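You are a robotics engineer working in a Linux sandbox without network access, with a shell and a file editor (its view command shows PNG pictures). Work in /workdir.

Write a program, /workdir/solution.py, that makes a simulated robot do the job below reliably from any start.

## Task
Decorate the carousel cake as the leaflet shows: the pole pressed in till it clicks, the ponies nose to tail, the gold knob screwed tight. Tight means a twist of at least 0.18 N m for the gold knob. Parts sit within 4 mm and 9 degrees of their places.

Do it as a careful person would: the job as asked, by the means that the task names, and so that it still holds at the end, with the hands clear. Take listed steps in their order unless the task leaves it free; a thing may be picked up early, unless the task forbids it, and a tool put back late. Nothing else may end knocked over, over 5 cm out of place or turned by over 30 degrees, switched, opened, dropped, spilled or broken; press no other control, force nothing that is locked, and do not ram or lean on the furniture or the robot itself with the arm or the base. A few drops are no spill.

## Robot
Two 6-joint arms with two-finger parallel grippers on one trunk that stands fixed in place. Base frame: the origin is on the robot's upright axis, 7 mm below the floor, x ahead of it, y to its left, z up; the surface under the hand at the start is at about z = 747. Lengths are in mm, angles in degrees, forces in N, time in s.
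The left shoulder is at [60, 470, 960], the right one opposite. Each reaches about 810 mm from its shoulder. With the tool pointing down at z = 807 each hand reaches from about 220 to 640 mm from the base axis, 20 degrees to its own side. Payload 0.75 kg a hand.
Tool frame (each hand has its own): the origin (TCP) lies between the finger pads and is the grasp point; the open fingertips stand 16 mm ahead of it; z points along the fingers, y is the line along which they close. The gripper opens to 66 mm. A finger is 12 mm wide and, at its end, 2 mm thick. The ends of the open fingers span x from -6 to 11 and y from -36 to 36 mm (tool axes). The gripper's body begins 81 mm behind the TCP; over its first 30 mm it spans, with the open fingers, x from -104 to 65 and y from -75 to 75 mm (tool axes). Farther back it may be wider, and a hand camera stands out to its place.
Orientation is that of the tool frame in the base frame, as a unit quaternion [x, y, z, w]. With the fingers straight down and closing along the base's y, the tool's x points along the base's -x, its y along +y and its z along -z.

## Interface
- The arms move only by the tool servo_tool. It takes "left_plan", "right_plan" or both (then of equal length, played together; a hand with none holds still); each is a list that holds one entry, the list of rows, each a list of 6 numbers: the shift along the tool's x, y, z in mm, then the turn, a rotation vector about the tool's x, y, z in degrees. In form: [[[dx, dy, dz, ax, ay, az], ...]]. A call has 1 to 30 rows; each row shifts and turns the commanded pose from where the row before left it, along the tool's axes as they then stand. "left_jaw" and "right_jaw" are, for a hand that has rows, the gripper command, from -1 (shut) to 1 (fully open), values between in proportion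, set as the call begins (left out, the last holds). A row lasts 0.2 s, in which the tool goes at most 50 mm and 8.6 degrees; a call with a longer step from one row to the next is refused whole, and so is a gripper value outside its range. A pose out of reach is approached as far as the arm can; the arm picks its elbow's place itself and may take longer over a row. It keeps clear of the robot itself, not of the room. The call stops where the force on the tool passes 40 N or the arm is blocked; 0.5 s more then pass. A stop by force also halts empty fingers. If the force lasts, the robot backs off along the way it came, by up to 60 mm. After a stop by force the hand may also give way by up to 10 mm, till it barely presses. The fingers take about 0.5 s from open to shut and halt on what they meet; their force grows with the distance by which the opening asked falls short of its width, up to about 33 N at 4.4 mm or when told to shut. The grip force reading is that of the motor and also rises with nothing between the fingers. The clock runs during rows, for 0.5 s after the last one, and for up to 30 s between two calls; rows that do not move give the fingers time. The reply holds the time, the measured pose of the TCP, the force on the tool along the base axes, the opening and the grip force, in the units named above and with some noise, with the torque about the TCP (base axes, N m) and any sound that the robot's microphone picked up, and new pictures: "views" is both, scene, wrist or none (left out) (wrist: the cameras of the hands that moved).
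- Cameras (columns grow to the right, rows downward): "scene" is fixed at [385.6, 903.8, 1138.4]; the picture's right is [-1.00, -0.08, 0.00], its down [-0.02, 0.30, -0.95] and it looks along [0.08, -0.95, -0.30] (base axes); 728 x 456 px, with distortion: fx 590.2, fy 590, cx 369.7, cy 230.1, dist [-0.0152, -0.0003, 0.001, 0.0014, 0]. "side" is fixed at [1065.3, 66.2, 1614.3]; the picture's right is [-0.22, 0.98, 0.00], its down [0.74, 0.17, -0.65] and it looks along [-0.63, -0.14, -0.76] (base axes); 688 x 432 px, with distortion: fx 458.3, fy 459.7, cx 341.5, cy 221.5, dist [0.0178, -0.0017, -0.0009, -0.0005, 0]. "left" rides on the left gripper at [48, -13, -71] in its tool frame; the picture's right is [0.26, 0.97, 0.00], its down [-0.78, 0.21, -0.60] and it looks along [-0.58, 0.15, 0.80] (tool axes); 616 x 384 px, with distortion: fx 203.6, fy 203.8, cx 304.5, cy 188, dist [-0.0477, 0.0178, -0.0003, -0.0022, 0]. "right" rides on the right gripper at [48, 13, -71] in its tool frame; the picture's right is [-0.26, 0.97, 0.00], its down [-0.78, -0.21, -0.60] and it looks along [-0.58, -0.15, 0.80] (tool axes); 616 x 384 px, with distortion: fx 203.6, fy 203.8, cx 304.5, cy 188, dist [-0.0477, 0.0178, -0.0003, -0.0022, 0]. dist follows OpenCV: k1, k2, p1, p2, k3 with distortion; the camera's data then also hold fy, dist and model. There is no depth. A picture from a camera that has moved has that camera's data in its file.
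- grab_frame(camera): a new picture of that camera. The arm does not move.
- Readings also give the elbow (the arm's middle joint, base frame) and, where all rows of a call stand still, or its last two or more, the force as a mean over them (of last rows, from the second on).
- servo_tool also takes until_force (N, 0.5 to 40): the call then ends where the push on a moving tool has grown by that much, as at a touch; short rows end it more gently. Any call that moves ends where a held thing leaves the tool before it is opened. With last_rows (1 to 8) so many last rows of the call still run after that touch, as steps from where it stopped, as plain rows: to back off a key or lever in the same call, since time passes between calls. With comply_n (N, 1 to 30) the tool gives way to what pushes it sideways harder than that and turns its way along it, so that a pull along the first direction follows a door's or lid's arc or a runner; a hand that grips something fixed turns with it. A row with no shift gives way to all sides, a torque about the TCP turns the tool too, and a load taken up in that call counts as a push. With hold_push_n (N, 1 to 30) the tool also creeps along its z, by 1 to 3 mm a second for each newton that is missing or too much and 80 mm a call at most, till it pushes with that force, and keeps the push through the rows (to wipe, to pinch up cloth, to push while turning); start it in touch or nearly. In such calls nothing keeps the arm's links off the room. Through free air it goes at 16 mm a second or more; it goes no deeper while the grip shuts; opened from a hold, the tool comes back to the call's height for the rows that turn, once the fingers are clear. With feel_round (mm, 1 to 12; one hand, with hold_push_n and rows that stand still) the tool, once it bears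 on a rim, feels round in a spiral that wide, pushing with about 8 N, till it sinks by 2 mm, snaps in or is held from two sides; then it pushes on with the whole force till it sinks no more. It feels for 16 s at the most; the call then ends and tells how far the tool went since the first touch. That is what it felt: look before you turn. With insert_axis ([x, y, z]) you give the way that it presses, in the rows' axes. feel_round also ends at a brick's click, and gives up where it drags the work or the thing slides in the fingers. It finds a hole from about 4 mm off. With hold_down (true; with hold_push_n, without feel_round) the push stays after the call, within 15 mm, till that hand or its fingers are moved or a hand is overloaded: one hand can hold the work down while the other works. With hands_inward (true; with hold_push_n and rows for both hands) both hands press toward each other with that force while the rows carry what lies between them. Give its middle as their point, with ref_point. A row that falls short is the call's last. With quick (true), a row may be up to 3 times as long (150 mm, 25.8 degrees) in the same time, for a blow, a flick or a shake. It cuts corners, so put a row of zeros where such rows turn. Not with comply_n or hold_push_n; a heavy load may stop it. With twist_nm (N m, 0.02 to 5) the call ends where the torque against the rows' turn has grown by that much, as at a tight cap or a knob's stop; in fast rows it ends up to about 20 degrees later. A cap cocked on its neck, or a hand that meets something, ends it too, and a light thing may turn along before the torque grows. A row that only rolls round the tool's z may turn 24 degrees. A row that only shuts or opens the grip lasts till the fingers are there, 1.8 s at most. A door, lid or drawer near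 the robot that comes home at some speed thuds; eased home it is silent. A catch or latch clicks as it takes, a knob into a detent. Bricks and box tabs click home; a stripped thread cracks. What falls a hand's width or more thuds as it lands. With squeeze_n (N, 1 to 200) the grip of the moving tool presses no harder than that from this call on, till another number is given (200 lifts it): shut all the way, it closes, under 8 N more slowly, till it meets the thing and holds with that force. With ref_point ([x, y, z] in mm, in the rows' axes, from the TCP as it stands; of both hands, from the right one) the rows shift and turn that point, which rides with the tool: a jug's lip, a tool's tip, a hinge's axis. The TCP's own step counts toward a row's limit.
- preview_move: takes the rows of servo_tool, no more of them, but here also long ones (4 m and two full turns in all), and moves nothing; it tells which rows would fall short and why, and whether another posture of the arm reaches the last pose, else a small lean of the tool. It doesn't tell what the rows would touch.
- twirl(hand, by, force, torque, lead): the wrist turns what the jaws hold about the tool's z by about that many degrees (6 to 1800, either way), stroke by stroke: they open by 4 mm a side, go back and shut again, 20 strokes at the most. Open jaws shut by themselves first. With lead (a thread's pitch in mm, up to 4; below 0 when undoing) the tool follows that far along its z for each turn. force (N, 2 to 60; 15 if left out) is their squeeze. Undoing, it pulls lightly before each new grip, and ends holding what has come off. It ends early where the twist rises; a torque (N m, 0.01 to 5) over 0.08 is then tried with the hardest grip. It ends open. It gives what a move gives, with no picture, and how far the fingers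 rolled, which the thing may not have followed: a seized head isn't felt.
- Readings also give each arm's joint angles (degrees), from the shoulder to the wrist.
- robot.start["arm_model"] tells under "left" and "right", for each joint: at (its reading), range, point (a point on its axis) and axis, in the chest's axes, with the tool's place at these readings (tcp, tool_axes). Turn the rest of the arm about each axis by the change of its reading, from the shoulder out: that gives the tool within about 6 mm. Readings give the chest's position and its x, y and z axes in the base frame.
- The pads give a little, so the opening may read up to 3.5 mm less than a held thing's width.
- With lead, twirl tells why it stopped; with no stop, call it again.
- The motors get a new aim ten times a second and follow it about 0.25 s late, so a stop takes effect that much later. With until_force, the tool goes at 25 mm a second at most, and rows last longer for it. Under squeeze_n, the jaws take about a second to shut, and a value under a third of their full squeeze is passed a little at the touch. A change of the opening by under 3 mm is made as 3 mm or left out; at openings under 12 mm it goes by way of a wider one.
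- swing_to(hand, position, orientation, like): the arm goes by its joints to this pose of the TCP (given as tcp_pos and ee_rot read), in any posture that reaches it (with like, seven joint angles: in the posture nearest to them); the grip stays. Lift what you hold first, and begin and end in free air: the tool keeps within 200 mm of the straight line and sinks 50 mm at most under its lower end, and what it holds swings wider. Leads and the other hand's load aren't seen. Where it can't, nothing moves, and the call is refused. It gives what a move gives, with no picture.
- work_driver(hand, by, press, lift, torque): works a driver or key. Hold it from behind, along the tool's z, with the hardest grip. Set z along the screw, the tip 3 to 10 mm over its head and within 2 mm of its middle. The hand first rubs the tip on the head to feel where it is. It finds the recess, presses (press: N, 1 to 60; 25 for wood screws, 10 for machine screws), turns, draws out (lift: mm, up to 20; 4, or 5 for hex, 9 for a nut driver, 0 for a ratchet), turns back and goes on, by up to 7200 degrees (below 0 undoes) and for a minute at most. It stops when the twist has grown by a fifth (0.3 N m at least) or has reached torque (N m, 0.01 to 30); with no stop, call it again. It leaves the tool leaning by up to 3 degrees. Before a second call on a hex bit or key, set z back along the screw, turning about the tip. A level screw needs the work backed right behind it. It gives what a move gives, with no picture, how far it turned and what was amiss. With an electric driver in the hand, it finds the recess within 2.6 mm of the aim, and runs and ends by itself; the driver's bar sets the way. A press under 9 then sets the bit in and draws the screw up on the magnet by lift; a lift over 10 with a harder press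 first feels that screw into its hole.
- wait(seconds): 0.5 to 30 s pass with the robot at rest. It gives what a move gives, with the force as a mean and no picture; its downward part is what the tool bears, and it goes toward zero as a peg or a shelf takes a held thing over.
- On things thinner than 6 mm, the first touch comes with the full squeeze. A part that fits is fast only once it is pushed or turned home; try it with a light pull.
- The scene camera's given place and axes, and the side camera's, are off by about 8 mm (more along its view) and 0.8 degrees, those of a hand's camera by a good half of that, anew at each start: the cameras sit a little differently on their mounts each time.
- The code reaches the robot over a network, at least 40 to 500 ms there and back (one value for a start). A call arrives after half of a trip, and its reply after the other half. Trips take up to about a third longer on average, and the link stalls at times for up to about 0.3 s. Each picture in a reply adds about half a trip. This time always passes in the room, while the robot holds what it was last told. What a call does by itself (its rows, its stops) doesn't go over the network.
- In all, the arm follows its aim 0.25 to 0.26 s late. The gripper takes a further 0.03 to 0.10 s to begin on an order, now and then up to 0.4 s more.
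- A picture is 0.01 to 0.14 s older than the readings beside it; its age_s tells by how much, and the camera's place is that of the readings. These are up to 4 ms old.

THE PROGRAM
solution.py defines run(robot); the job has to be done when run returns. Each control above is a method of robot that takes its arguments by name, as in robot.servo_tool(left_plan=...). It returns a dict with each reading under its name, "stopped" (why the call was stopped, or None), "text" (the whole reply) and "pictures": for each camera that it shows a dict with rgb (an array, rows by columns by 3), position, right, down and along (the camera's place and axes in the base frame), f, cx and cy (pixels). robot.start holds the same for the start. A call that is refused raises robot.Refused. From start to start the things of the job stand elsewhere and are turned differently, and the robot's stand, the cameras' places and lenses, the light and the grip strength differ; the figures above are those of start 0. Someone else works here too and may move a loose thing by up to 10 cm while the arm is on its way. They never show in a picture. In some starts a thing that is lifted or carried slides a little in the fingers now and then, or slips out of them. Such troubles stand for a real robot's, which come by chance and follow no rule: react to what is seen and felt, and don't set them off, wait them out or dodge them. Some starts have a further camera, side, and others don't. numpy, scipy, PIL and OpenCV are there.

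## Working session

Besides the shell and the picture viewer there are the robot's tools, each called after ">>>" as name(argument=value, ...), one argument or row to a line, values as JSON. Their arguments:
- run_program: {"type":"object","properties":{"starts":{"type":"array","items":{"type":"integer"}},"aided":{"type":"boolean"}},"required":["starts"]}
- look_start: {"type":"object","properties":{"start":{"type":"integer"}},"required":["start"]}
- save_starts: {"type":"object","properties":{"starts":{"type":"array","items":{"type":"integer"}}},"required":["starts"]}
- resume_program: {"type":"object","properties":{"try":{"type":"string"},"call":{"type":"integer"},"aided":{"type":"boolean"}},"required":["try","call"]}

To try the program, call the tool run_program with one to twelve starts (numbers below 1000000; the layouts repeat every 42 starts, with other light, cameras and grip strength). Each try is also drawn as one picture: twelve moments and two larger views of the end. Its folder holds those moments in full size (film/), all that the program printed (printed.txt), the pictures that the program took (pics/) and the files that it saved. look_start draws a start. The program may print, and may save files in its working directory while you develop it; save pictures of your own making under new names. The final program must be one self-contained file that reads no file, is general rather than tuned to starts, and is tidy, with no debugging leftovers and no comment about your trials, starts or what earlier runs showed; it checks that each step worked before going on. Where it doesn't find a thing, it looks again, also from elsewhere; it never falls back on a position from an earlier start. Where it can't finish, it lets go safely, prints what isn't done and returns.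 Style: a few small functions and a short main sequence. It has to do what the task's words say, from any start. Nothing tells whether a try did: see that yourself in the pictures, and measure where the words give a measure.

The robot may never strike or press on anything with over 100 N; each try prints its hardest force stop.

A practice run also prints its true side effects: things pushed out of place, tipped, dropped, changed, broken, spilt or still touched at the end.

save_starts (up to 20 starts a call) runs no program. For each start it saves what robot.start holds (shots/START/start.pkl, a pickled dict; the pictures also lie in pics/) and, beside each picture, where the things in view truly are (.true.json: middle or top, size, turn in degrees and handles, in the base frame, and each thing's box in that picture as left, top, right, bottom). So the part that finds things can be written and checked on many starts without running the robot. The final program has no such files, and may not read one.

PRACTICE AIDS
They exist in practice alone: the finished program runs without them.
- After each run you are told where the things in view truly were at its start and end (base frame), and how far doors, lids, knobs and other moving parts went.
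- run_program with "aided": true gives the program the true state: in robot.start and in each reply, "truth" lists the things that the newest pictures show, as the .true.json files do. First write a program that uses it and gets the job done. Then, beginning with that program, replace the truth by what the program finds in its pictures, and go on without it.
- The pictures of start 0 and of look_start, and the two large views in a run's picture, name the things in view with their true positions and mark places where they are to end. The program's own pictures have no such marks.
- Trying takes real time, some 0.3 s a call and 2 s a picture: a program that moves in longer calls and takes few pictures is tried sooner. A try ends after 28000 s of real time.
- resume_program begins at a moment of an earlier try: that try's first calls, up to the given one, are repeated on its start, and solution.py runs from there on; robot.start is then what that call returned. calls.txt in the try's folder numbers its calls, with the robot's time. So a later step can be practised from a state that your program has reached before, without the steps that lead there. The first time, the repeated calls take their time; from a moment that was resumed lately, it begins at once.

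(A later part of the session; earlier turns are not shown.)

View /workdir/tmp/a.png

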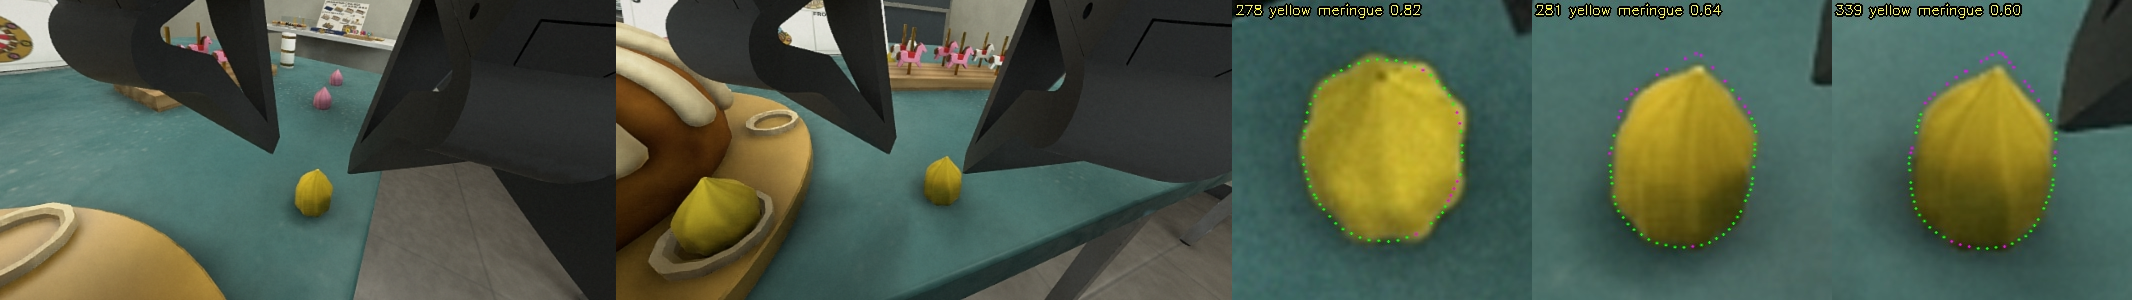

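>>> run_program(
  starts=[448,449,450,452,453,454,456,457,458,460,461,464],
  aided=false,
)

```text
start 448: the program ran to its end; ended at 2716 s after 1438 calls; force stops 0; side effects: none; picture: runs/088_start448/film.png
truly, at the start (base frame, mm): carousel ring cake middle [525.0, -13.0, 778.0], turned -92.0 degrees; carousel deck middle [603.0, 235.0, 742.0], turned -80.0 degrees; carousel barrel middle [485.0, -489.0, 769.0], turned -6.0 degrees; white sugar pony middle [616.0, -223.0, 778.0], turned -86.0 degrees; pink sugar pony middle [566.0, -305.0, 778.0], turned -86.0 degrees; white sugar pony middle [627.0, -378.0, 778.0], turned -86.0 degrees; pink sugar pony middle [622.0, -301.0, 778.0], turned -86.0 degrees; white sugar pony middle [571.0, -382.0, 778.0], turned -86.0 degrees; pink sugar pony middle [560.0, -227.0, 778.0], turned -86.0 degrees; striped canopy middle [414.0, 248.0, 752.0], turned -86.0 degrees; blue flag middle [583.0, 369.0, 765.0], turned -86.0 degrees; pink meringue middle [697.0, -152.0, 748.0], turned 28.0 degrees; yellow meringue middle [542.0, -468.0, 748.0], turned -161.0 degrees; pink meringue middle [368.0, -230.0, 748.0], turned 71.0 degrees; yellow meringue middle [342.0, -166.0, 748.0], turned 12.0 degrees; pink meringue middle [433.0, -237.0, 748.0], turned -118.0 degrees
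truly, at the end (base frame, mm): carousel ring cake middle [482.0, 2.0, 778.0], turned -92.0 degrees; carousel deck middle [482.0, 2.0, 844.0], turned -100.0 degrees; carousel barrel middle [482.0, 2.0, 888.0], turned -102.0 degrees; white sugar pony middle [478.0, -50.0, 879.0], turned -9.0 degrees; pink sugar pony middle [488.0, 59.0, 879.0], turned 164.0 degrees; white sugar pony middle [437.0, 40.0, 879.0], turned -133.0 degrees; pink sugar pony middle [435.0, -20.0, 879.0], turned -72.0 degrees; white sugar pony middle [529.0, 24.0, 879.0], turned 110.0 degrees; pink sugar pony middle [529.0, -31.0, 879.0], turned 50.0 degrees; striped canopy middle [483.0, 2.0, 941.0], turned 166.0 degrees; blue flag middle [482.0, -13.0, 999.0], turned -91.0 degrees; pink meringue middle [525.0, -113.0, 760.0], turned 100.0 degrees; yellow meringue middle [371.0, 52.0, 760.0], turned 91.0 degrees; pink meringue middle [367.0, -40.0, 760.0], turned -71.0 degrees; yellow meringue middle [430.0, -109.0, 760.0], turned -85.0 degrees; pink meringue middle [597.0, 45.0, 760.0], turned 97.0 degrees
Looking again: the yellow meringue is not where it should be.
Looking again: the left arm stopped in row 6 (left hand): the held thing left the tool; the commanded pose is now the measured one.
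Looking again: the left arm stopped in row 1 (left hand): the held thing left the tool; the commanded pose is now the measured one.
The cake is decorated.

start 449: the program ran to its end; ended at 1951 s after 1191 calls; force stops 0; side effects: none; picture: runs/088_start449/film.png
truly, at the start (base frame, mm): carousel ring cake middle [504.0, -33.0, 780.0], turned -92.0 degrees; carousel deck middle [601.0, 229.0, 744.0], turned -86.0 degrees; carousel barrel middle [393.0, -226.0, 771.0], turned -104.0 degrees; white sugar pony middle [594.0, -231.0, 780.0], turned -89.0 degrees; pink sugar pony middle [539.0, -310.0, 780.0], turned -89.0 degrees; white sugar pony middle [597.0, -387.0, 780.0], turned -89.0 degrees; pink sugar pony middle [595.0, -309.0, 780.0], turned -89.0 degrees; white sugar pony middle [541.0, -388.0, 780.0], turned -89.0 degrees; pink sugar pony middle [538.0, -232.0, 780.0], turned -89.0 degrees; striped canopy middle [378.0, 257.0, 753.0], turned -89.0 degrees; blue flag middle [504.0, 406.0, 767.0], turned -63.0 degrees; pink meringue middle [365.0, -322.0, 750.0], turned -18.0 degrees; yellow meringue middle [377.0, -375.0, 750.0], turned -95.0 degrees; pink meringue middle [389.0, -456.0, 750.0], turned 76.0 degrees; yellow meringue middle [451.0, -307.0, 750.0], turned -114.0 degrees; pink meringue middle [459.0, -247.0, 750.0], turned -100.0 degrees
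truly, at the end (base frame, mm): carousel ring cake middle [473.0, -3.0, 780.0], turned -92.0 degrees; carousel deck middle [473.0, -3.0, 846.0], turned -163.0 degrees; carousel barrel middle [473.0, -3.0, 889.0], turned -12.0 degrees; white sugar pony middle [466.0, -59.0, 881.0], turned -12.0 degrees; pink sugar pony middle [484.0, 45.0, 881.0], turned 167.0 degrees; white sugar pony middle [432.0, 28.0, 881.0], turned -130.0 degrees; pink sugar pony middle [426.0, -23.0, 881.0], turned -73.0 degrees; white sugar pony middle [521.0, 17.0, 881.0], turned 111.0 degrees; pink sugar pony middle [518.0, -38.0, 881.0], turned 48.0 degrees; striped canopy middle [473.0, -4.0, 943.0], turned 125.0 degrees; blue flag middle [473.0, -18.0, 1001.0], turned -92.0 degrees; pink meringue middle [588.0, 41.0, 762.0], turned -3.0 degrees; yellow meringue middle [361.0, 46.0, 762.0], turned 152.0 degrees; pink meringue middle [429.0, 112.0, 762.0], turned -23.0 degrees; yellow meringue middle [523.0, 109.0, 762.0], turned -84.0 degrees; pink meringue middle [517.0, -118.0, 762.0], turned -56.0 degrees
The cake is decorated.

start 450: the program ran to its end; ended at 1823 s after 1160 calls; force stops 0; side effects: none; picture: runs/088_start450/film.png
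truly, at the start (base frame, mm): carousel ring cake middle [528.0, -97.0, 782.0], turned -89.0 degrees; carousel deck middle [605.0, 194.0, 745.0], turned -88.0 degrees; carousel barrel middle [747.0, -425.0, 773.0], turned -106.0 degrees; white sugar pony middle [618.0, -310.0, 782.0], turned -88.0 degrees; pink sugar pony middle [564.0, -390.0, 782.0], turned -88.0 degrees; white sugar pony middle [622.0, -466.0, 782.0], turned -88.0 degrees; pink sugar pony middle [620.0, -388.0, 782.0], turned -88.0 degrees; white sugar pony middle [566.0, -468.0, 782.0], turned -88.0 degrees; pink sugar pony middle [562.0, -312.0, 782.0], turned -88.0 degrees; striped canopy middle [381.0, 173.0, 755.0], turned -84.0 degrees; blue flag middle [548.0, 331.0, 768.0], turned -87.0 degrees; pink meringue middle [428.0, -553.0, 751.0], turned -74.0 degrees; yellow meringue middle [343.0, -269.0, 751.0], turned -78.0 degrees; pink meringue middle [629.0, -574.0, 751.0], turned -54.0 degrees; yellow meringue middle [491.0, -314.0, 751.0], turned 52.0 degrees; pink meringue middle [411.0, -340.0, 751.0], turned -120.0 degrees
truly, at the end (base frame, mm): carousel ring cake middle [492.0, -79.0, 782.0], turned -91.0 degrees; carousel deck middle [492.0, -79.0, 847.0], turned -156.0 degrees; carousel barrel middle [492.0, -78.0, 891.0], turned -56.0 degrees; white sugar pony middle [491.0, -132.0, 883.0], turned -8.0 degrees; pink sugar pony middle [498.0, -20.0, 883.0], turned 172.0 degrees; white sugar pony middle [452.0, -51.0, 883.0], turned -123.0 degrees; pink sugar pony middle [443.0, -106.0, 883.0], turned -66.0 degrees; white sugar pony middle [542.0, -52.0, 883.0], turned 116.0 degrees; pink sugar pony middle [537.0, -106.0, 883.0], turned 48.0 degrees; striped canopy middle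 [492.0, -79.0, 945.0], turned 126.0 degrees; blue flag middle [492.0, -94.0, 1002.0], turned -91.0 degrees; pink meringue middle [606.0, -35.0, 763.0], turned -20.0 degrees; yellow meringue middle [442.0, -191.0, 763.0], turned -158.0 degrees; pink meringue middle [447.0, 35.0, 763.0], turned -94.0 degrees; yellow meringue middle [604.0, -129.0, 763.0], turned 142.0 degrees; pink meringue middle [377.0, -124.0, 763.0], turned 10.0 degrees
The cake is decorated.

start 452: the program ran to its end; ended at 2001 s after 1211 calls; force stops 0; side effects: none; picture: runs/088_start452/film.png
truly, at the start (base frame, mm): carousel ring cake middle [475.0, -29.0, 785.0], turned -89.0 degrees; carousel deck middle [541.0, 222.0, 749.0], turned -77.0 degrees; carousel barrel middle [705.0, -357.0, 776.0], turned 160.0 degrees; white sugar pony middle [571.0, -243.0, 785.0], turned -89.0 degrees; pink sugar pony middle [516.0, -322.0, 785.0], turned -89.0 degrees; white sugar pony middle [573.0, -399.0, 785.0], turned -89.0 degrees; pink sugar pony middle [572.0, -321.0, 785.0], turned -89.0 degrees; white sugar pony middle [517.0, -400.0, 785.0], turned -89.0 degrees; pink sugar pony middle [515.0, -244.0, 785.0], turned -89.0 degrees; striped canopy middle [351.0, 215.0, 758.0], turned -87.0 degrees; blue flag middle [562.0, 341.0, 772.0], turned -94.0 degrees; pink meringue middle [424.0, -451.0, 755.0], turned -29.0 degrees; yellow meringue middle [444.0, -361.0, 755.0], turned 118.0 degrees; pink meringue middle [293.0, -373.0, 755.0], turned -113.0 degrees; yellow meringue middle [376.0, -325.0, 755.0], turned 79.0 degrees; pink meringue middle [435.0, -238.0, 755.0], turned -145.0 degrees
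truly, at the end (base frame, mm): carousel ring cake middle [432.0, -18.0, 785.0], turned -88.0 degrees; carousel deck middle [431.0, -19.0, 851.0], turned -143.0 degrees; carousel barrel middle [432.0, -18.0, 894.0], turned 179.0 degrees; white sugar pony middle [443.0, -74.0, 886.0], turned 6.0 degrees; pink sugar pony middle [421.0, 32.0, 886.0], turned -172.0 degrees; white sugar pony middle [378.0, -1.0, 886.0], turned -113.0 degrees; pink sugar pony middle [390.0, -56.0, 886.0], turned -54.0 degrees; white sugar pony middle [470.0, 16.0, 886.0], turned 127.0 degrees; pink sugar pony middle [481.0, -35.0, 886.0], turned 67.0 degrees; striped canopy middle [432.0, -18.0, 948.0], turned 141.0 degrees; blue flag middle [432.0, -33.0, 1005.0], turned -88.0 degrees; pink meringue middle [381.0, 93.0, 767.0], turned -42.0 degrees; yellow meringue middle [475.0, 97.0, 767.0], turned 139.0 degrees; pink meringue middle [544.0, 32.0, 767.0], turned -167.0 degrees; yellow meringue middle [388.0, -134.0, 767.0], turned -2.0 degrees; pink meringue middle [320.0, -70.0, 767.0], turned 142.0 degrees
The cake is decorated.

start 453: the program ran to its end; ended at 2076 s after 1135 calls; force stops 0; side effects: none; picture: runs/088_start453/film.png
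truly, at the start (base frame, mm): carousel ring cake middle [466.0, -47.0, 779.0], turned -94.0 degrees; carousel deck middle [554.0, 211.0, 743.0], turned -89.0 degrees; carousel barrel middle [408.0, -303.0, 770.0], turned 69.0 degrees; white sugar pony middle [560.0, -269.0, 779.0], turned -93.0 degrees; pink sugar pony middle [500.0, -344.0, 779.0], turned -93.0 degrees; white sugar pony middle [552.0, -425.0, 779.0], turned -93.0 degrees; pink sugar pony middle [556.0, -347.0, 779.0], turned -93.0 degrees; white sugar pony middle [496.0, -422.0, 779.0], turned -93.0 degrees; pink sugar pony middle [504.0, -266.0, 779.0], turned -93.0 degrees; striped canopy middle [380.0, 261.0, 752.0], turned -93.0 degrees; blue flag middle [623.0, 337.0, 766.0], turned -79.0 degrees; pink meringue middle [422.0, -489.0, 749.0], turned -37.0 degrees; yellow meringue middle [288.0, -417.0, 749.0], turned 109.0 degrees; pink meringue middle [299.0, -300.0, 749.0], turned 78.0 degrees; yellow meringue middle [267.0, -466.0, 749.0], turned -150.0 degrees; pink meringue middle [499.0, -506.0, 749.0], turned -5.0 degrees
truly, at the end (base frame, mm): carousel ring cake middle [430.0, -28.0, 779.0], turned -93.0 degrees; carousel deck middle [430.0, -28.0, 845.0], turned -145.0 degrees; carousel barrel middle [430.0, -28.0, 888.0], turned -174.0 degrees; white sugar pony middle [439.0, -79.0, 880.0], turned 5.0 degrees; pink sugar pony middle [421.0, 23.0, 880.0], turned -175.0 degrees; white sugar pony middle [381.0, -11.0, 880.0], turned -116.0 degrees; pink sugar pony middle [386.0, -65.0, 880.0], turned -55.0 degrees; white sugar pony middle [473.0, 8.0, 880.0], turned 120.0 degrees; pink sugar pony middle [483.0, -48.0, 880.0], turned 65.0 degrees; striped canopy middle [431.0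, -27.0, 942.0], turned -49.0 degrees; blue flag middle [429.0, -43.0, 999.0], turned -91.0 degrees; pink meringue middle [546.0, 11.0, 761.0], turned 21.0 degrees; yellow meringue middle [540.0, -83.0, 761.0], turned 3.0 degrees; pink meringue middle [314.0, -69.0, 761.0], turned -46.0 degrees; yellow meringue middle [320.0, 26.0, 761.0], turned 101.0 degrees; pink meringue middle [470.0, -144.0, 761.0], turned 38.0 degrees
The cake is decorated.

start 454: the program ran to its end; ended at 2120 s after 1251 calls; force stops 0; side effects: none; picture: runs/088_start454/film.png
truly, at the start (base frame, mm): carousel ring cake middle [489.0, 34.0, 780.0], turned -84.0 degrees; carousel deck middle [572.0, 303.0, 744.0], turned -72.0 degrees; carousel barrel middle [370.0, -479.0, 771.0], turned -124.0 degrees; white sugar pony middle [631.0, -151.0, 780.0], turned -84.0 degrees; pink sugar pony middle [584.0, -235.0, 780.0], turned -84.0 degrees; white sugar pony middle [648.0, -306.0, 780.0], turned -84.0 degrees; pink sugar pony middle [639.0, -229.0, 780.0], turned -84.0 degrees; white sugar pony middle [592.0, -312.0, 780.0], turned -84.0 degrees; pink sugar pony middle [575.0, -157.0, 780.0], turned -84.0 degrees; striped canopy middle [381.0, 281.0, 753.0], turned -86.0 degrees; blue flag middle [495.0, 432.0, 767.0], turned -113.0 degrees; pink meringue middle [495.0, -153.0, 750.0], turned -102.0 degrees; yellow meringue middle [440.0, -423.0, 750.0], turned -90.0 degrees; pink meringue middle [521.0, -316.0, 750.0], turned 155.0 degrees; yellow meringue middle [416.0, -289.0, 750.0], turned -25.0 degrees; pink meringue middle [459.0, -361.0, 750.0], turned 40.0 degrees
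truly, at the end (base frame, mm): carousel ring cake middle [453.0, 23.0, 780.0], turned -84.0 degrees; carousel deck middle [453.0, 22.0, 846.0], turned -24.0 degrees; carousel barrel middle [453.0, 22.0, 889.0], turned 150.0 degrees; white sugar pony middle [464.0, -28.0, 881.0], turned 9.0 degrees; pink sugar pony middle [450.0, 73.0, 881.0], turned -172.0 degrees; white sugar pony middle [399.0, 45.0, 881.0], turned -112.0 degrees; pink sugar pony middle [414.0, -7.0, 881.0], turned -53.0 degrees; white sugar pony middle [500.0, 58.0, 881.0], turned 123.0 degrees; pink sugar pony middle [507.0, 4.0, 881.0], turned 63.0 degrees; striped canopy middle [453.0, 22.0, 943.0], turned 100.0 degrees; blue flag middle [455.0, 8.0, 1000.0], turned -81.0 degrees; pink meringue middle [345.0, -36.0, 762.0], turned -60.0 degrees; yellow meringue middle [336.0, 56.0, 762.0], turned 164.0 degrees; pink meringue middle [393.0, 130.0, 762.0], turned -129.0 degrees; yellow meringue middle [571.0, -12.0, 762.0], turned 147.0 degrees; pink meringue middle [512.0, -86.0, 762.0], turned -96.0 degrees
Looking again: the pink meringue is not where it should be.
The cake is decorated.

start 456: the program ran to its end; ended at 2238 s after 1303 calls; force stops 0; side effects: none; picture: runs/088_start456/film.png
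truly, at the start (base frame, mm): carousel ring cake middle [517.0, -47.0, 792.0], turned -95.0 degrees; carousel deck middle [614.0, 201.0, 756.0], turned -85.0 degrees; carousel barrel middle [403.0, -558.0, 783.0], turned -155.0 degrees; white sugar pony middle [585.0, -290.0, 792.0], turned -93.0 degrees; pink sugar pony middle [526.0, -365.0, 792.0], turned -93.0 degrees; white sugar pony middle [578.0, -446.0, 792.0], turned -93.0 degrees; pink sugar pony middle [582.0, -368.0, 792.0], turned -93.0 degrees; white sugar pony middle [522.0, -443.0, 792.0], turned -93.0 degrees; pink sugar pony middle [529.0, -287.0, 792.0], turned -93.0 degrees; striped canopy middle [404.0, 233.0, 765.0], turned -94.0 degrees; blue flag middle [744.0, 320.0, 779.0], turned -100.0 degrees; pink meringue middle [453.0, -383.0, 762.0], turned -99.0 degrees; yellow meringue middle [389.0, -232.0, 762.0], turned -72.0 degrees; pink meringue middle [294.0, -375.0, 762.0], turned -135.0 degrees; yellow meringue middle [324.0, -216.0, 762.0], turned 89.0 degrees; pink meringue middle [473.0, -238.0, 762.0], turned 110.0 degrees
truly, at the end (base frame, mm): carousel ring cake middle [491.0, -14.0, 792.0], turned -93.0 degrees; carousel deck middle [491.0, -14.0, 858.0], turned -84.0 degrees; carousel barrel middle [491.0, -14.0, 901.0], turned 136.0 degrees; white sugar pony middle [501.0, -69.0, 893.0], turned 8.0 degrees; pink sugar pony middle [484.0, 45.0, 893.0], turned -177.0 degrees; white sugar pony middle [440.0, 12.0, 893.0], turned -116.0 degrees; pink sugar pony middle [449.0, -50.0, 893.0], turned -52.0 degrees; white sugar pony middle [534.0, 23.0, 893.0], turned 126.0 degrees; pink sugar pony middle [544.0, -33.0, 893.0], turned 66.0 degrees; striped canopy middle [492.0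, -14.0, 955.0], turned -41.0 degrees; blue flag middle [489.0, -29.0, 1012.0], turned -95.0 degrees; pink meringue middle [532.0, -130.0, 774.0], turned -88.0 degrees; yellow meringue middle [544.0, 97.0, 774.0], turned 143.0 degrees; pink meringue middle [607.0, 27.0, 774.0], turned 81.0 degrees; yellow meringue middle [603.0, -67.0, 774.0], turned 49.0 degrees; pink meringue middle [376.0, -55.0, 774.0], turned 59.0 degrees
Looking again: the pink meringue is not where it should be.
The cake is decorated.

start 457: the program ran to its end; ended at 1918 s after 1069 calls; force stops 0; side effects: none; picture: runs/088_start457/film.png
truly, at the start (base frame, mm): carousel ring cake middle [493.0, -125.0, 792.0], turned -88.0 degrees; carousel deck middle [579.0, 146.0, 756.0], turned -67.0 degrees; carousel barrel middle [672.0, -558.0, 783.0], turned 50.0 degrees; white sugar pony middle [594.0, -331.0, 792.0], turned -90.0 degrees; pink sugar pony middle [538.0, -409.0, 792.0], turned -90.0 degrees; white sugar pony middle [593.0, -487.0, 792.0], turned -90.0 degrees; pink sugar pony middle [594.0, -409.0, 792.0], turned -90.0 degrees; white sugar pony middle [538.0, -487.0, 792.0], turned -90.0 degrees; pink sugar pony middle [538.0, -331.0, 792.0], turned -90.0 degrees; striped canopy middle [369.0, 157.0, 765.0], turned -74.0 degrees; blue flag middle [564.0, 281.0, 779.0], turned -94.0 degrees; pink meringue middle [407.0, -455.0, 762.0], turned 42.0 degrees; yellow meringue middle [387.0, -575.0, 762.0], turned -168.0 degrees; pink meringue middle [699.0, -413.0, 762.0], turned -32.0 degrees; yellow meringue middle [417.0, -342.0, 762.0], turned -74.0 degrees; pink meringue middle [433.0, -508.0, 762.0], turned 14.0 degrees
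truly, at the end (base frame, mm): carousel ring cake middle [467.0, -100.0, 792.0], turned -90.0 degrees; carousel deck middle [467.0, -99.0, 858.0], turned -149.0 degrees; carousel barrel middle [467.0, -100.0, 901.0], turned 65.0 degrees; white sugar pony middle [472.0, -151.0, 893.0], turned -1.0 degrees; pink sugar pony middle [461.0, -43.0, 893.0], turned 180.0 degrees; white sugar pony middle [415.0, -71.0, 893.0], turned -118.0 degrees; pink sugar pony middle [421.0, -132.0, 893.0], turned -60.0 degrees; white sugar pony middle [509.0, -69.0, 893.0], turned 120.0 degrees; pink sugar pony middle [518.0, -123.0, 893.0], turned 59.0 degrees; striped canopy middle [466.0, -100.0, 955.0], turned 179.0 degrees; blue flag middle [466.0, -115.0, 1012.0], turned -93.0 degrees; pink meringue middle [581.0, -53.0, 774.0], turned 99.0 degrees; yellow meringue middle [513.0, 14.0, 774.0], turned -143.0 degrees; pink meringue middle [420.0, 14.0, 774.0], turned -172.0 degrees; yellow meringue middle [418.0, -213.0, 774.0], turned 97.0 degrees; pink meringue middle [513.0, -214.0, 774.0], turned -108.0 degrees
The cake is decorated.

start 458: the program ran to its end; ended at 2249 s after 1356 calls; force stops 0; side effects: none; picture: runs/088_start458/film.png
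truly, at the start (base frame, mm): carousel ring cake middle [478.0, -4.0, 777.0], turned -86.0 degrees; carousel deck middle [534.0, 270.0, 740.0], turned -81.0 degrees; carousel barrel middle [467.0, -356.0, 768.0], turned -128.0 degrees; white sugar pony middle [617.0, -194.0, 777.0], turned -81.0 degrees; pink sugar pony middle [575.0, -280.0, 777.0], turned -81.0 degrees; white sugar pony middle [643.0, -348.0, 777.0], turned -81.0 degrees; pink sugar pony middle [630.0, -271.0, 777.0], turned -81.0 degrees; white sugar pony middle [587.0, -357.0, 777.0], turned -81.0 degrees; pink sugar pony middle [562.0, -203.0, 777.0], turned -81.0 degrees; striped canopy middle [347.0, 245.0, 750.0], turned -84.0 degrees; blue flag middle [540.0, 401.0, 764.0], turned -85.0 degrees; pink meringue middle [328.0, -194.0, 746.0], turned 22.0 degrees; yellow meringue middle [403.0, -317.0, 746.0], turned 104.0 degrees; pink meringue middle [392.0, -200.0, 746.0], turned 1.0 degrees; yellow meringue middle [408.0, -388.0, 746.0], turned 74.0 degrees; pink meringue middle [451.0, -197.0, 746.0], turned -136.0 degrees
truly, at the end (base frame, mm): carousel ring cake middle [443.0, -3.0, 777.0], turned -85.0 degrees; carousel deck middle [444.0, -3.0, 843.0], turned 139.0 degrees; carousel barrel middle [444.0, -3.0, 886.0], turned -35.0 degrees; white sugar pony middle [438.0, -59.0, 878.0], turned -8.0 degrees; pink sugar pony middle [450.0, 53.0, 878.0], turned 165.0 degrees; white sugar pony middle [398.0, 30.0, 878.0], turned -131.0 degrees; pink sugar pony middle [397.0, -25.0, 878.0], turned -63.0 degrees; white sugar pony middle [491.0, 18.0, 878.0], turned 106.0 degrees; pink sugar pony middle [489.0, -41.0, 878.0], turned 51.0 degrees; striped canopy middle [443.0, -2.0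, 940.0], turned 121.0 degrees; blue flag middle [445.0, -18.0, 997.0], turned -83.0 degrees; pink meringue middle [334.0, -60.0, 758.0], turned -112.0 degrees; yellow meringue middle [406.0, -120.0, 758.0], turned -78.0 degrees; pink meringue middle [553.0, 54.0, 758.0], turned -137.0 degrees; yellow meringue middle [561.0, -40.0, 758.0], turned 87.0 degrees; pink meringue middle [386.0, 105.0, 758.0], turned 95.0 degrees
The cake is decorated.

start 460: the program ran to its end; ended at 609 s after 291 calls; force stops 0; side effects: fair meringue on the floor; picture: runs/088_start460/film.png
truly, at the start (base frame, mm): carousel ring cake middle [492.0, -72.0, 782.0], turned -94.0 degrees; carousel deck middle [594.0, 196.0, 746.0], turned -80.0 degrees; carousel barrel middle [648.0, -422.0, 773.0], turned 178.0 degrees; white sugar pony middle [559.0, -291.0, 782.0], turned -95.0 degrees; pink sugar pony middle [496.0, -364.0, 782.0], turned -95.0 degrees; white sugar pony middle [544.0, -447.0, 782.0], turned -95.0 degrees; pink sugar pony middle [551.0, -369.0, 782.0], turned -95.0 degrees; white sugar pony middle [489.0, -442.0, 782.0], turned -95.0 degrees; pink sugar pony middle [503.0, -286.0, 782.0], turned -95.0 degrees; striped canopy middle [389.0, 182.0, 755.0], turned -92.0 degrees; blue flag middle [529.0, 335.0, 769.0], turned -104.0 degrees; pink meringue middle [379.0, -251.0, 752.0], turned -98.0 degrees; yellow meringue middle [330.0, -314.0, 752.0], turned -139.0 degrees; pink meringue middle [713.0, -361.0, 752.0], turned 95.0 degrees; yellow meringue middle [300.0, -261.0, 752.0], turned 123.0 degrees; pink meringue middle [291.0, -104.0, 752.0], turned -2.0 degrees
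truly, at the end (base frame, mm): carousel ring cake middle [492.0, -72.0, 782.0], turned -94.0 degrees; carousel deck middle [594.0, 196.0, 746.0], turned -80.0 degrees; carousel barrel middle [648.0, -422.0, 773.0], turned 178.0 degrees; white sugar pony middle [559.0, -291.0, 782.0], turned -95.0 degrees; pink sugar pony middle [496.0, -364.0, 782.0], turned -95.0 degrees; white sugar pony middle [544.0, -447.0, 782.0], turned -95.0 degrees; pink sugar pony middle [551.0, -369.0, 782.0], turned -95.0 degrees; white sugar pony middle [489.0, -442.0, 782.0], turned -95.0 degrees; pink sugar pony middle [503.0, -286.0, 782.0], turned -95.0 degrees; striped canopy middle [389.0, 182.0, 755.0], turned -92.0 degrees; blue flag middle [529.0, 335.0, 769.0], turned -104.0 degrees; pink meringue middle [381.0, -253.0, 752.0], turned -100.0 degrees; yellow meringue middle [330.0, -314.0, 752.0], turned -139.0 degrees; pink meringue middle [713.0, -361.0, 752.0], turned 95.0 degrees; yellow meringue middle [300.0, -261.0, 752.0], turned 123.0 degrees; pink meringue middle [84.0, -292.0, 12.0], turned -52.0 degrees
Looking again: the right arm stopped in row 20 (right hand): the held thing left the tool; the commanded pose is now the measured one.
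Looking again: the fingers missed the pink meringue.
Looking again: the right arm stopped in row 27 (right hand): the held thing left the tool; the commanded pose is now the measured one.
Stopped: the pink meringue is nowhere to be seen. Not done: set meringues, set pole, set deck, set barrel, set ponies, line up ponies, set canopy, screw knob, tighten knob, set flag, fill rings

start 461: the program ran to its end; ended at 1908 s after 1128 calls; force stops 0; side effects: none; picture: runs/088_start461/film.png
truly, at the start (base frame, mm): carousel ring cake middle [497.0, -51.0, 792.0], turned -85.0 degrees; carousel deck middle [557.0, 214.0, 756.0], turned -92.0 degrees; carousel barrel middle [333.0, -366.0, 783.0], turned 77.0 degrees; white sugar pony middle [607.0, -258.0, 792.0], turned -85.0 degrees; pink sugar pony middle [557.0, -340.0, 792.0], turned -85.0 degrees; white sugar pony middle [619.0, -414.0, 792.0], turned -85.0 degrees; pink sugar pony middle [613.0, -336.0, 792.0], turned -85.0 degrees; white sugar pony middle [564.0, -418.0, 792.0], turned -85.0 degrees; pink sugar pony middle [551.0, -263.0, 792.0], turned -85.0 degrees; striped canopy middle [359.0, 182.0, 765.0], turned -86.0 degrees; blue flag middle [635.0, 337.0, 779.0], turned -88.0 degrees; pink meringue middle [429.0, -399.0, 762.0], turned 88.0 degrees; yellow meringue middle [411.0, -305.0, 762.0], turned 95.0 degrees; pink meringue middle [722.0, -387.0, 762.0], turned -48.0 degrees; yellow meringue middle [295.0, 57.0, 762.0], turned -173.0 degrees; pink meringue middle [433.0, -252.0, 762.0], turned -61.0 degrees
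truly, at the end (base frame, mm): carousel ring cake middle [468.0, -34.0, 792.0], turned -87.0 degrees; carousel deck middle [468.0, -35.0, 858.0], turned -89.0 degrees; carousel barrel middle [468.0, -35.0, 901.0], turned 174.0 degrees; white sugar pony middle [474.0, -86.0, 893.0], turned 1.0 degrees; pink sugar pony middle [462.0, 17.0, 893.0], turned 179.0 degrees; white sugar pony middle [420.0, -14.0, 893.0], turned -116.0 degrees; pink sugar pony middle [422.0, -68.0, 893.0], turned -58.0 degrees; white sugar pony middle [509.0, -4.0, 893.0], turned 120.0 degrees; pink sugar pony middle [515.0, -55.0, 893.0], turned 63.0 degrees; striped canopy middle [468.0, -34.0, 955.0], turned 138.0 degrees; blue flag middle [469.0, -49.0, 1012.0], turned -86.0 degrees; pink meringue middle [519.0, -145.0, 774.0], turned -53.0 degrees; yellow meringue middle [583.0, -76.0, 774.0], turned -11.0 degrees; pink meringue middle [416.0, 76.0, 774.0], turned 173.0 degrees; yellow meringue middle [426.0, -150.0, 774.0], turned -156.0 degrees; pink meringue middle [356.0, -86.0, 774.0], turned 175.0 degrees
The cake is decorated.

start 464: the program ran to its end; ended at 1631 s after 1008 calls; force stops 0; side effects: none; picture: runs/088_start464/film.png
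truly, at the start (base frame, mm): carousel ring cake middle [473.0, -195.0, 782.0], turned -96.0 degrees; carousel deck middle [583.0, 57.0, 745.0], turned -83.0 degrees; carousel barrel middle [594.0, -609.0, 773.0], turned -31.0 degrees; white sugar pony middle [520.0, -404.0, 782.0], turned -92.0 degrees; pink sugar pony middle [461.0, -480.0, 782.0], turned -92.0 degrees; white sugar pony middle [514.0, -560.0, 782.0], turned -92.0 degrees; pink sugar pony middle [517.0, -482.0, 782.0], turned -92.0 degrees; white sugar pony middle [459.0, -558.0, 782.0], turned -92.0 degrees; pink sugar pony middle [464.0, -402.0, 782.0], turned -92.0 degrees; striped canopy middle [380.0, 114.0, 755.0], turned -81.0 degrees; blue flag middle [579.0, 192.0, 768.0], turned -113.0 degrees; pink meringue middle [294.0, -380.0, 751.0], turned -116.0 degrees; yellow meringue middle [288.0, -90.0, 751.0], turned 157.0 degrees; pink meringue middle [436.0, -684.0, 751.0], turned -103.0 degrees; yellow meringue middle [346.0, -402.0, 751.0], turned 100.0 degrees; pink meringue middle [490.0, -687.0, 751.0], turned 95.0 degrees
truly, at the end (base frame, mm): carousel ring cake middle [455.0, -165.0, 782.0], turned -97.0 degrees; carousel deck middle [454.0, -165.0, 847.0], turned -157.0 degrees; carousel barrel middle [454.0, -165.0, 891.0], turned -19.0 degrees; white sugar pony middle [453.0, -217.0, 882.0], turned -8.0 degrees; pink sugar pony middle [459.0, -117.0, 883.0], turned 179.0 degrees; white sugar pony middle [406.0, -135.0, 882.0], turned -128.0 degrees; pink sugar pony middle [409.0, -190.0, 882.0], turned -69.0 degrees; white sugar pony middle [500.0, -140.0, 882.0], turned 110.0 degrees; pink sugar pony middle [503.0, -195.0, 882.0], turned 54.0 degrees; striped canopy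 middle [454.0, -165.0, 945.0], turned -144.0 degrees; blue flag middle [452.0, -179.0, 1002.0], turned -98.0 degrees; pink meringue middle [337.0, -198.0, 763.0], turned 106.0 degrees; yellow meringue middle [396.0, -271.0, 763.0], turned 67.0 degrees; pink meringue middle [489.0, -281.0, 763.0], turned -108.0 degrees; yellow meringue middle [562.0, -225.0, 763.0], turned -12.0 degrees; pink meringue middle [421.0, -47.0, 763.0], turned -40.0 degrees
The cake is decorated.
```

```bash
cd /workdir && wc -l src/* && cat src/h_route* && ls runs | tail -30
```

```text
  132 src/a_geometry.py
  114 src/b_shapes.py
  129 src/b_shapes2.py
  184 src/c_vision.py
  156 src/d_arm.py
   93 src/e_calibrate.py
  273 src/f_scene.py
  121 src/g_plan.py
   60 src/h_route.py
  257 src/i_handle.py
  295 src/j_job.py
 1814 total


def free_spots(scene, thing):
    """Poses on the table, clear of everything else, at which a thing can change hands."""
    room = KDTree(scene.cloud(thing)[:, :2]).query(scene.spots[:, :2])[0] - thing.kind.shape.size[0] / 2
    spots, room = scene.spots[room > 12], room[room > 12]
    spans = np.array([norm((spots - arm.stand[:3, 3])[:, :2], axis=1) for arm in scene.arms])
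    best = {(np.max(spans + [[bias], [-bias]], axis=0) - 2 * np.minimum(room, 60)).argmin() for bias in (-70, 0, 70)}
    return [upright(spots[index]) for index in best]


def by_yaw(costs):
    """From costs by arm, station, height, lean and azimuth: those by arm, station, yaw of the thing and grip."""
    rolled = [np.roll(costs, -yaw, -1).reshape(2, len(costs[0]), -1) for yaw in range(len(AZIMUTHS))]
    return np.stack(rolled, 2).astype(np.float32)


def move_costs(costs, entries, own, station, yaw):
    """From a station and yaw of the thing: the cost of one move, by arm, end station, end yaw and grip.

    A move within a station turns the thing where it stands, so the grip must suit every yaw on the way.
    """
    ends, half = costs + entries + 1, len(AZIMUTHS) // 2
    ahead, behind = np.split(np.roll(costs[:, station], -yaw, 1), [half], axis=1)
    arcs = [np.maximum.accumulate(ahead, 1), np.maximum.accumulate(behind[:, ::-1], 1)[:, ::-1]]
    ends[:, station] = np.roll(np.concatenate(arcs, 1) + abs(wrap(AZIMUTHS))[:, None] / 200, yaw, 1)
    return ends + (own + costs[:, station, yaw] + 1.5)[:, None, None]


def best_moves(scene, thing, stations, goal):
    """The least cost of moving a thing from the first station (base, pose) to the goal, and the first move."""
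    kind = thing.kind
    own = np.array([own_costs(kind, arm).ravel() for arm in scene.arms], np.float32)
    costs = by_yaw([[place_costs(scene, arm, thing, pose, kind.depth + 6 if number == goal else 25)
                     for number, (_, pose) in enumerate(stations)] for arm in scene.arms])
    entries = by_yaw([[entry_costs(scene, arm, thing, pose) for _, pose in stations] for arm in scene.arms])
    steps = np.array([[move_costs(costs, entries, own, station, yaw).min((0, 3)) for yaw in range(len(AZIMUTHS))]
                      for station in range(len(stations))])
    remaining = np.full(steps.shape[:2], np.inf)
    remaining[goal, AZIMUTHS % (kind.period or TURN_STEP) == 0] = 0
    for _ in range(3):
        remaining = np.minimum(remaining, (steps + remaining).min((2, 3)))
    yaw = round(yaw_of(inv(stations[0][1]) @ thing.pose) / TURN_STEP)
    total = move_costs(costs, entries, own, 0, yaw) + remaining[..., None]
    arm, station, yaw, grip = np.unravel_index(total.argmin(), total.shape)
    base, pose = stations[station]
    return total.min(), (scene.arms[arm], grips_on(kind).reshape(-1, 4, 4)[grip], base, pose @ turn("z", AZIMUTHS[yaw]))


def next_move(scene, thing, base, goal, relays):
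    """Arm, grip, base and pose for the next move of a thing on its way to the goal."""
    stations = [(thing.base, thing.pose)] * (not thing.is_at(goal)) + [(base, goal)]
    cost, move = best_moves(scene, thing, stations, len(stations) - 1)
    if cost > 7:
        spots = [(scene.ground, spot) for spot in free_spots(scene, thing) if thing.kind.stands]
        spots += [(base, base.pose @ seat) for seat in relays]
        cost, move = best_moves(scene, thing, stations + spots, len(stations) - 1)
    if cost > 2 * HOPELESS:
        raise Trouble(f"no hand can bring the {thing.kind.name} to its place")
    return move
086_start428
086_start429
086_start430
086_start432
086_start433
086_start434
087_start424
087_start429
087_start434
087_start436
087_start437
087_start438
087_start440
087_start441
087_start442
087_start444
087_start445
087_start446
088_start448
088_start449
088_start450
088_start452
088_start453
088_start454
088_start456
088_start457
088_start458
088_start460
088_start461
088_start464
```

```bash
cd /workdir && cat src/i_handle* 
```

```text
# ---------------------------------------------------------------- handling

STILL = np.zeros(6)


def park(scene, arm):
    if abs(arm.joints - HOME).max() > 5:
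        travel(scene, arm, HOME)


def check(scene, thing, views, stray=1.5):
    """See a thing, and correct its pose."""
    lies = tilt_of(thing.pose) > 20
    level = thing.base is scene.ground and not lies
    scene.move(thing, shift(z=thing.height - thing.place[2]) @ thing.pose)
    if level:
        scene.move(thing, upright(thing.place, yaw_of(thing.pose)))
    lean, spin = 1.2 * (not level), atan2(2 * stray, max(thing.kind.shape.size[:2])) * bool(thing.kind.period or lies)
    if not scene.locate(thing, views, [stray, stray, 0.7, lean, lean, max(spin, 4 * bool(thing.kind.spins))]):
        raise Trouble(f"the {thing.kind.name} is not where it should be")


def reach_for(scene, arm, thing, grip, spare=SPARE + 2):
    """Bring the open fingers round a thing, looking at it on the way."""
    park(scene, scene.other(arm))
    travel(scene, arm, arm.solve_nearest(thing.pose @ grip @ BACKED_OFF), thing.kind.width + spare)
    check(scene, thing.base if thing.kind is FLAG and looks_level(arm.tool) else thing, [scene.look(arm)], 2)
    arm.settle(arm.tool_at(arm.solve_nearest(thing.pose @ grip @ shift(z=-20))), 2.5, PAD)
    arm.settle(thing.pose @ grip, 1, PAD)


def gripped(arm, thing):
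    return -4 < arm.opening - thing.kind.width < 2


def grasp(arm, thing):
    arm.send([STILL], squeeze_n=thing.kind.squeeze, **arm.jaw(0))
    if not gripped(arm, thing):
        raise Trouble(f"the fingers missed the {thing.kind.name}")
    arm.held, arm.grip = thing, inv(arm.tool) @ thing.pose


def release(arm, thing):
    """Open the fingers and draw them back from the thing."""
    arm.held = None
    arm.follow([arm.joints] * 2, **arm.jaw(max(arm.opening, thing.kind.width + SPARE)))
    arm.glide(arm.tool @ BACKED_OFF, 8)


def swivel(arm, pose, angle, step=4, **options):
    """Turn the held thing from a pose about its own axis."""
    angles = np.linspace(0, angle, int(abs(angle) / step) + 2)[1:]
    arm.follow([arm.solve_nearest(tool) for tool in pose @ turn("z", angles) @ inv(arm.grip)], **options)


def look_ahead(scene, arm, base, mouth, grip):
    """See from two sides where the base is, before a wide thing in the hand hides it."""
    views = []
    for angle in (-40 * arm.side, 0):
        travel(scene, arm, arm.solve_nearest(mouth @ upright(20 * UP, angle) @ grip, 595), 66)
        views.append(scene.look(arm))
    check(scene, base, views)


def allow_for_slide(scene, arm):
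    """See whether the held thing has slid far down in the fingers."""
    thing, views = arm.held, [scene.look(arm)]
    seen, rise = max(scene.rises(thing, (0, -7, -14), 2, views), key=lambda fit: fit[0] + 0.2 * (fit[1] > -5))
    if seen > CLEARLY_SEEN and rise < -5:
        arm.grip = inv(arm.tool) @ shift(z=rise) @ thing.pose


def aim(scene, arm, base):
    """See where the base is, and how the held thing lies in the fingers. False if that does not show."""
    thing, views = arm.held, [scene.look(arm)]
    if not gripped(arm, thing):
        raise Trouble(f"the {thing.kind.name} has left the fingers")
    pads = upright(apply(arm.tool, PAD), yaw_of(arm.tool @ turn("z", 90)))
    seen = scene.locate(thing, views, [1.5, 1, 0.7, 1.5, 1.5, 3 * bool(thing.kind.period)], pads)
    arm.grip = inv(arm.tool) @ thing.pose
    if base is not scene.ground and not thing.kind.wide:
        if base.kind is POLE:   # one view tells its lean poorly, and the errors must not add up
            scene.move(base, upright(base.place, yaw_of(base.pose)))
        check(scene, base, views)
    return seen


def lower(arm, goal, pushes):
    """Lower the held thing to a pose, pushing a little harder at each try. Gives how far it stays above."""
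    for push in pushes:
        arm.glide(goal @ inv(arm.grip), 3, push=push)
        gap = (inv(goal) @ arm.tool @ arm.grip)[2, 3]
        if gap < 1:
            break
    return gap


def tip_inward(arm, deck):
    """Tip the held pony toward the pole: leaning outward, it would wedge in its socket when it is lifted."""
    pony, inward = arm.held, unit((deck.place - arm.held.place) * [1, 1, 0])
    angle = np.clip(6 - np.degrees(pony.pose[:3, 2] @ inward), 0, 4.5)
    arm.glide(from_row([*pony.place, *angle * np.cross(UP, inward)]) @ shift(*-pony.place) @ arm.tool)


def lift_out(scene, arm):
    """Lift the held thing clear of its base. If the deck comes along, lower it again."""
    thing, base, start = arm.held, arm.held.base, arm.tool
    if base is scene[DECK]:
        tip_inward(arm, base)
    thing.base = None
    arm.glide(shift(z=35 + thing.kind.depth * (base is scene[POLE])) @ arm.tool, 8)
    if base is scene[DECK] and not clear_of_deck(scene, thing, [scene.look(arm)]):
        thing.base = base
        arm.glide(start, 3, push=1)
        raise Trouble("the deck comes up with the pony")


def set_down(scene, arm, base, seat, back=False):
    """Carry the held thing over its seat on the base and lower it there. Back where it stood it may go unseen."""
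    thing = arm.held
    depth = 0 if base is scene.ground else thing.kind.depth
    pushes, nearer = (0.5, 1.5, 2.5) + (4, 5.5) * (depth > 5), 0

    def above(height):
        pose = shift(*nearer * unit(arm.tool[:2, 0])) @ base.pose @ seat   # one camera judges distance poorly
        return shift(z=height) @ pose if base is scene.ground else pose @ shift(z=height)

    def hover(height, tolerance):
        goal = above(depth + height) @ inv(arm.grip)
        if norm((goal - arm.tool)[:2, 3]) > 30:
            raise Trouble(f"the place for the {thing.kind.name} has moved")
        arm.settle(goal, tolerance, arm.grip[:3, 3])

    lift_out(scene, arm)
    travel(scene, arm, arm.solve_nearest(above(depth + 27) @ inv(arm.grip)))
    allow_for_slide(scene, arm)
    for nearer in [0] if base.kind is DECK and not back else [0, 0, 2, -2]:   # a miss may set the deck spinning
        hover(12, 3)
        with suppress(*[Trouble] * back):
            aim(scene, arm, base)
        hover(4, 0.9)
        if lower(arm, above(max(depth - 9, 0)), pushes) < (2.5 if depth else 4.5):
            break
        arm.glide(shift(z=15) @ arm.tool, 1.5)
    else:
        raise Trouble(f"the {thing.kind.name} does not go into its place")
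    scene.put(thing, base, seat)
    for height in np.arange(0, depth - 9, 20)[::-1]:
        lower(arm, above(height), pushes)


def straighten(scene, arm, base, seat):
    """Turn the held thing, which should stand at its seat on the base, till it faces as the seat does."""
    thing = arm.held
    for _ in range(3):
        seen = aim(scene, arm, base)
        if thing.kind in PONIES and not (seen and thing.is_at(base.pose @ seat)):
            thing.base = None
            raise Trouble(f"the {thing.kind.name} stands beside its place")
        angle = yaw_of(inv(thing.pose) @ base.pose @ seat)
        if abs(angle) > 1:
            swivel(arm, arm.tool @ arm.grip, angle)
        if abs(angle) < 10:
            break
    scene.put(thing, base, seat)


def is_missing(scene, thing, views):
    """Correct a thing's pose from views from high up. True if it is loose and no longer there."""
    if thing.kind in MERINGUES and thing.done:
        return not thing.base.lost and presence(scene, thing, thing.place[None], views)[0] < 0.35
    try:
        check(scene, thing, views)
    except Trouble:
        return thing.base is scene.ground or not scene.on(thing) and not thing.done
    if thing.kind is DECK and scene.on(thing):
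        follow_deck(scene, views)
    return False


def look_round(scene):
    """Look over the table till everything that is not built in is seen again, where it was or elsewhere."""
    for aside in (0, 50, -50):
        views = []
        for arm in scene.arms:
            park(scene, scene.other(arm))
            for joints in lookouts(arm, aside, 70 * (scene[POLE].base is scene[CAKE])):
                travel(scene, arm, joints, 66)
                views.append(scene.look(arm))
        for thing in scene.things[1:]:
            if not thing.lost and is_missing(scene, thing, views):
                thing.lost, thing.done = True, False
        lost = search(scene, views)
        if not lost:
            return
    raise Trouble(f"the {lost[0].kind.name} is nowhere to be seen")


@contextmanager
def looking_again(scene):
    """After any trouble within, say what it was and look over the table."""
    try:
        yield
    except Trouble as trouble:
        print(f"Looking again: {trouble}.")
        look_round(scene)


def move(scene, arm, thing, grip, base, pose, fasten):
    """Take a thing and set it at a pose on the base. If that fails, put it back and draw the hand clear."""
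    origin, seat = (thing.base, inv(thing.base.pose) @ thing.pose), inv(base.pose) @ pose
    stays = thing.is_at(pose)
    park(scene, scene.other(arm))
    if thing.kind.wide and base is not scene.ground and not stays:
        look_ahead(scene, arm, base, pose @ shift(z=thing.kind.depth), grip)
    try:
        reach_for(scene, arm, thing, grip)
        grasp(arm, thing)
        if not stays:
            set_down(scene, arm, base, seat)
        if stays or thing.kind.period == 360:
            straighten(scene, arm, base, seat)
        if fasten:
            fasten(arm)
    except Trouble:
        arm.snags.append((arm.tool, 2))
        if thing.base is None and gripped(arm, thing):
            set_down(scene, arm, *origin, back=True)
        raise
    finally:
        if thing.base is None:
            scene.put(thing, base, seat)
            thing.lost = True   # it has dropped, perhaps into its place
        release(arm, thing)
    views = [scene.look(arm)]
    if base.kind in (CAKE, DECK):
        with suppress(Trouble):
            check(scene, base, views)
    check(scene, thing, views)


def bring(scene, thing, base, seat, relays=(), fasten=None):
    """Move a thing, in as many moves as it takes, till it is seen at its seat on the base."""
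    for attempt in range(10):
        arm, grip, holder, pose = next_move(scene, thing, base, base.pose @ seat, relays)
        with looking_again(scene):
            move(scene, arm, thing, grip, holder, pose, holder is base and fasten)
        slack = 2.5 + attempt if thing.kind in PONIES else 5 + attempt
        thing.done = thing.is_at(base.pose @ seat) and abs(thing.turn_to(base.pose @ seat)) < slack
        if thing.done:
            arm.snags, scene.other(arm).snags = [], []
            return
        if sum(cost for _, cost in arm.snags) > 30:
            break
    raise Trouble(f"the {thing.kind.name} is not in its place")
```

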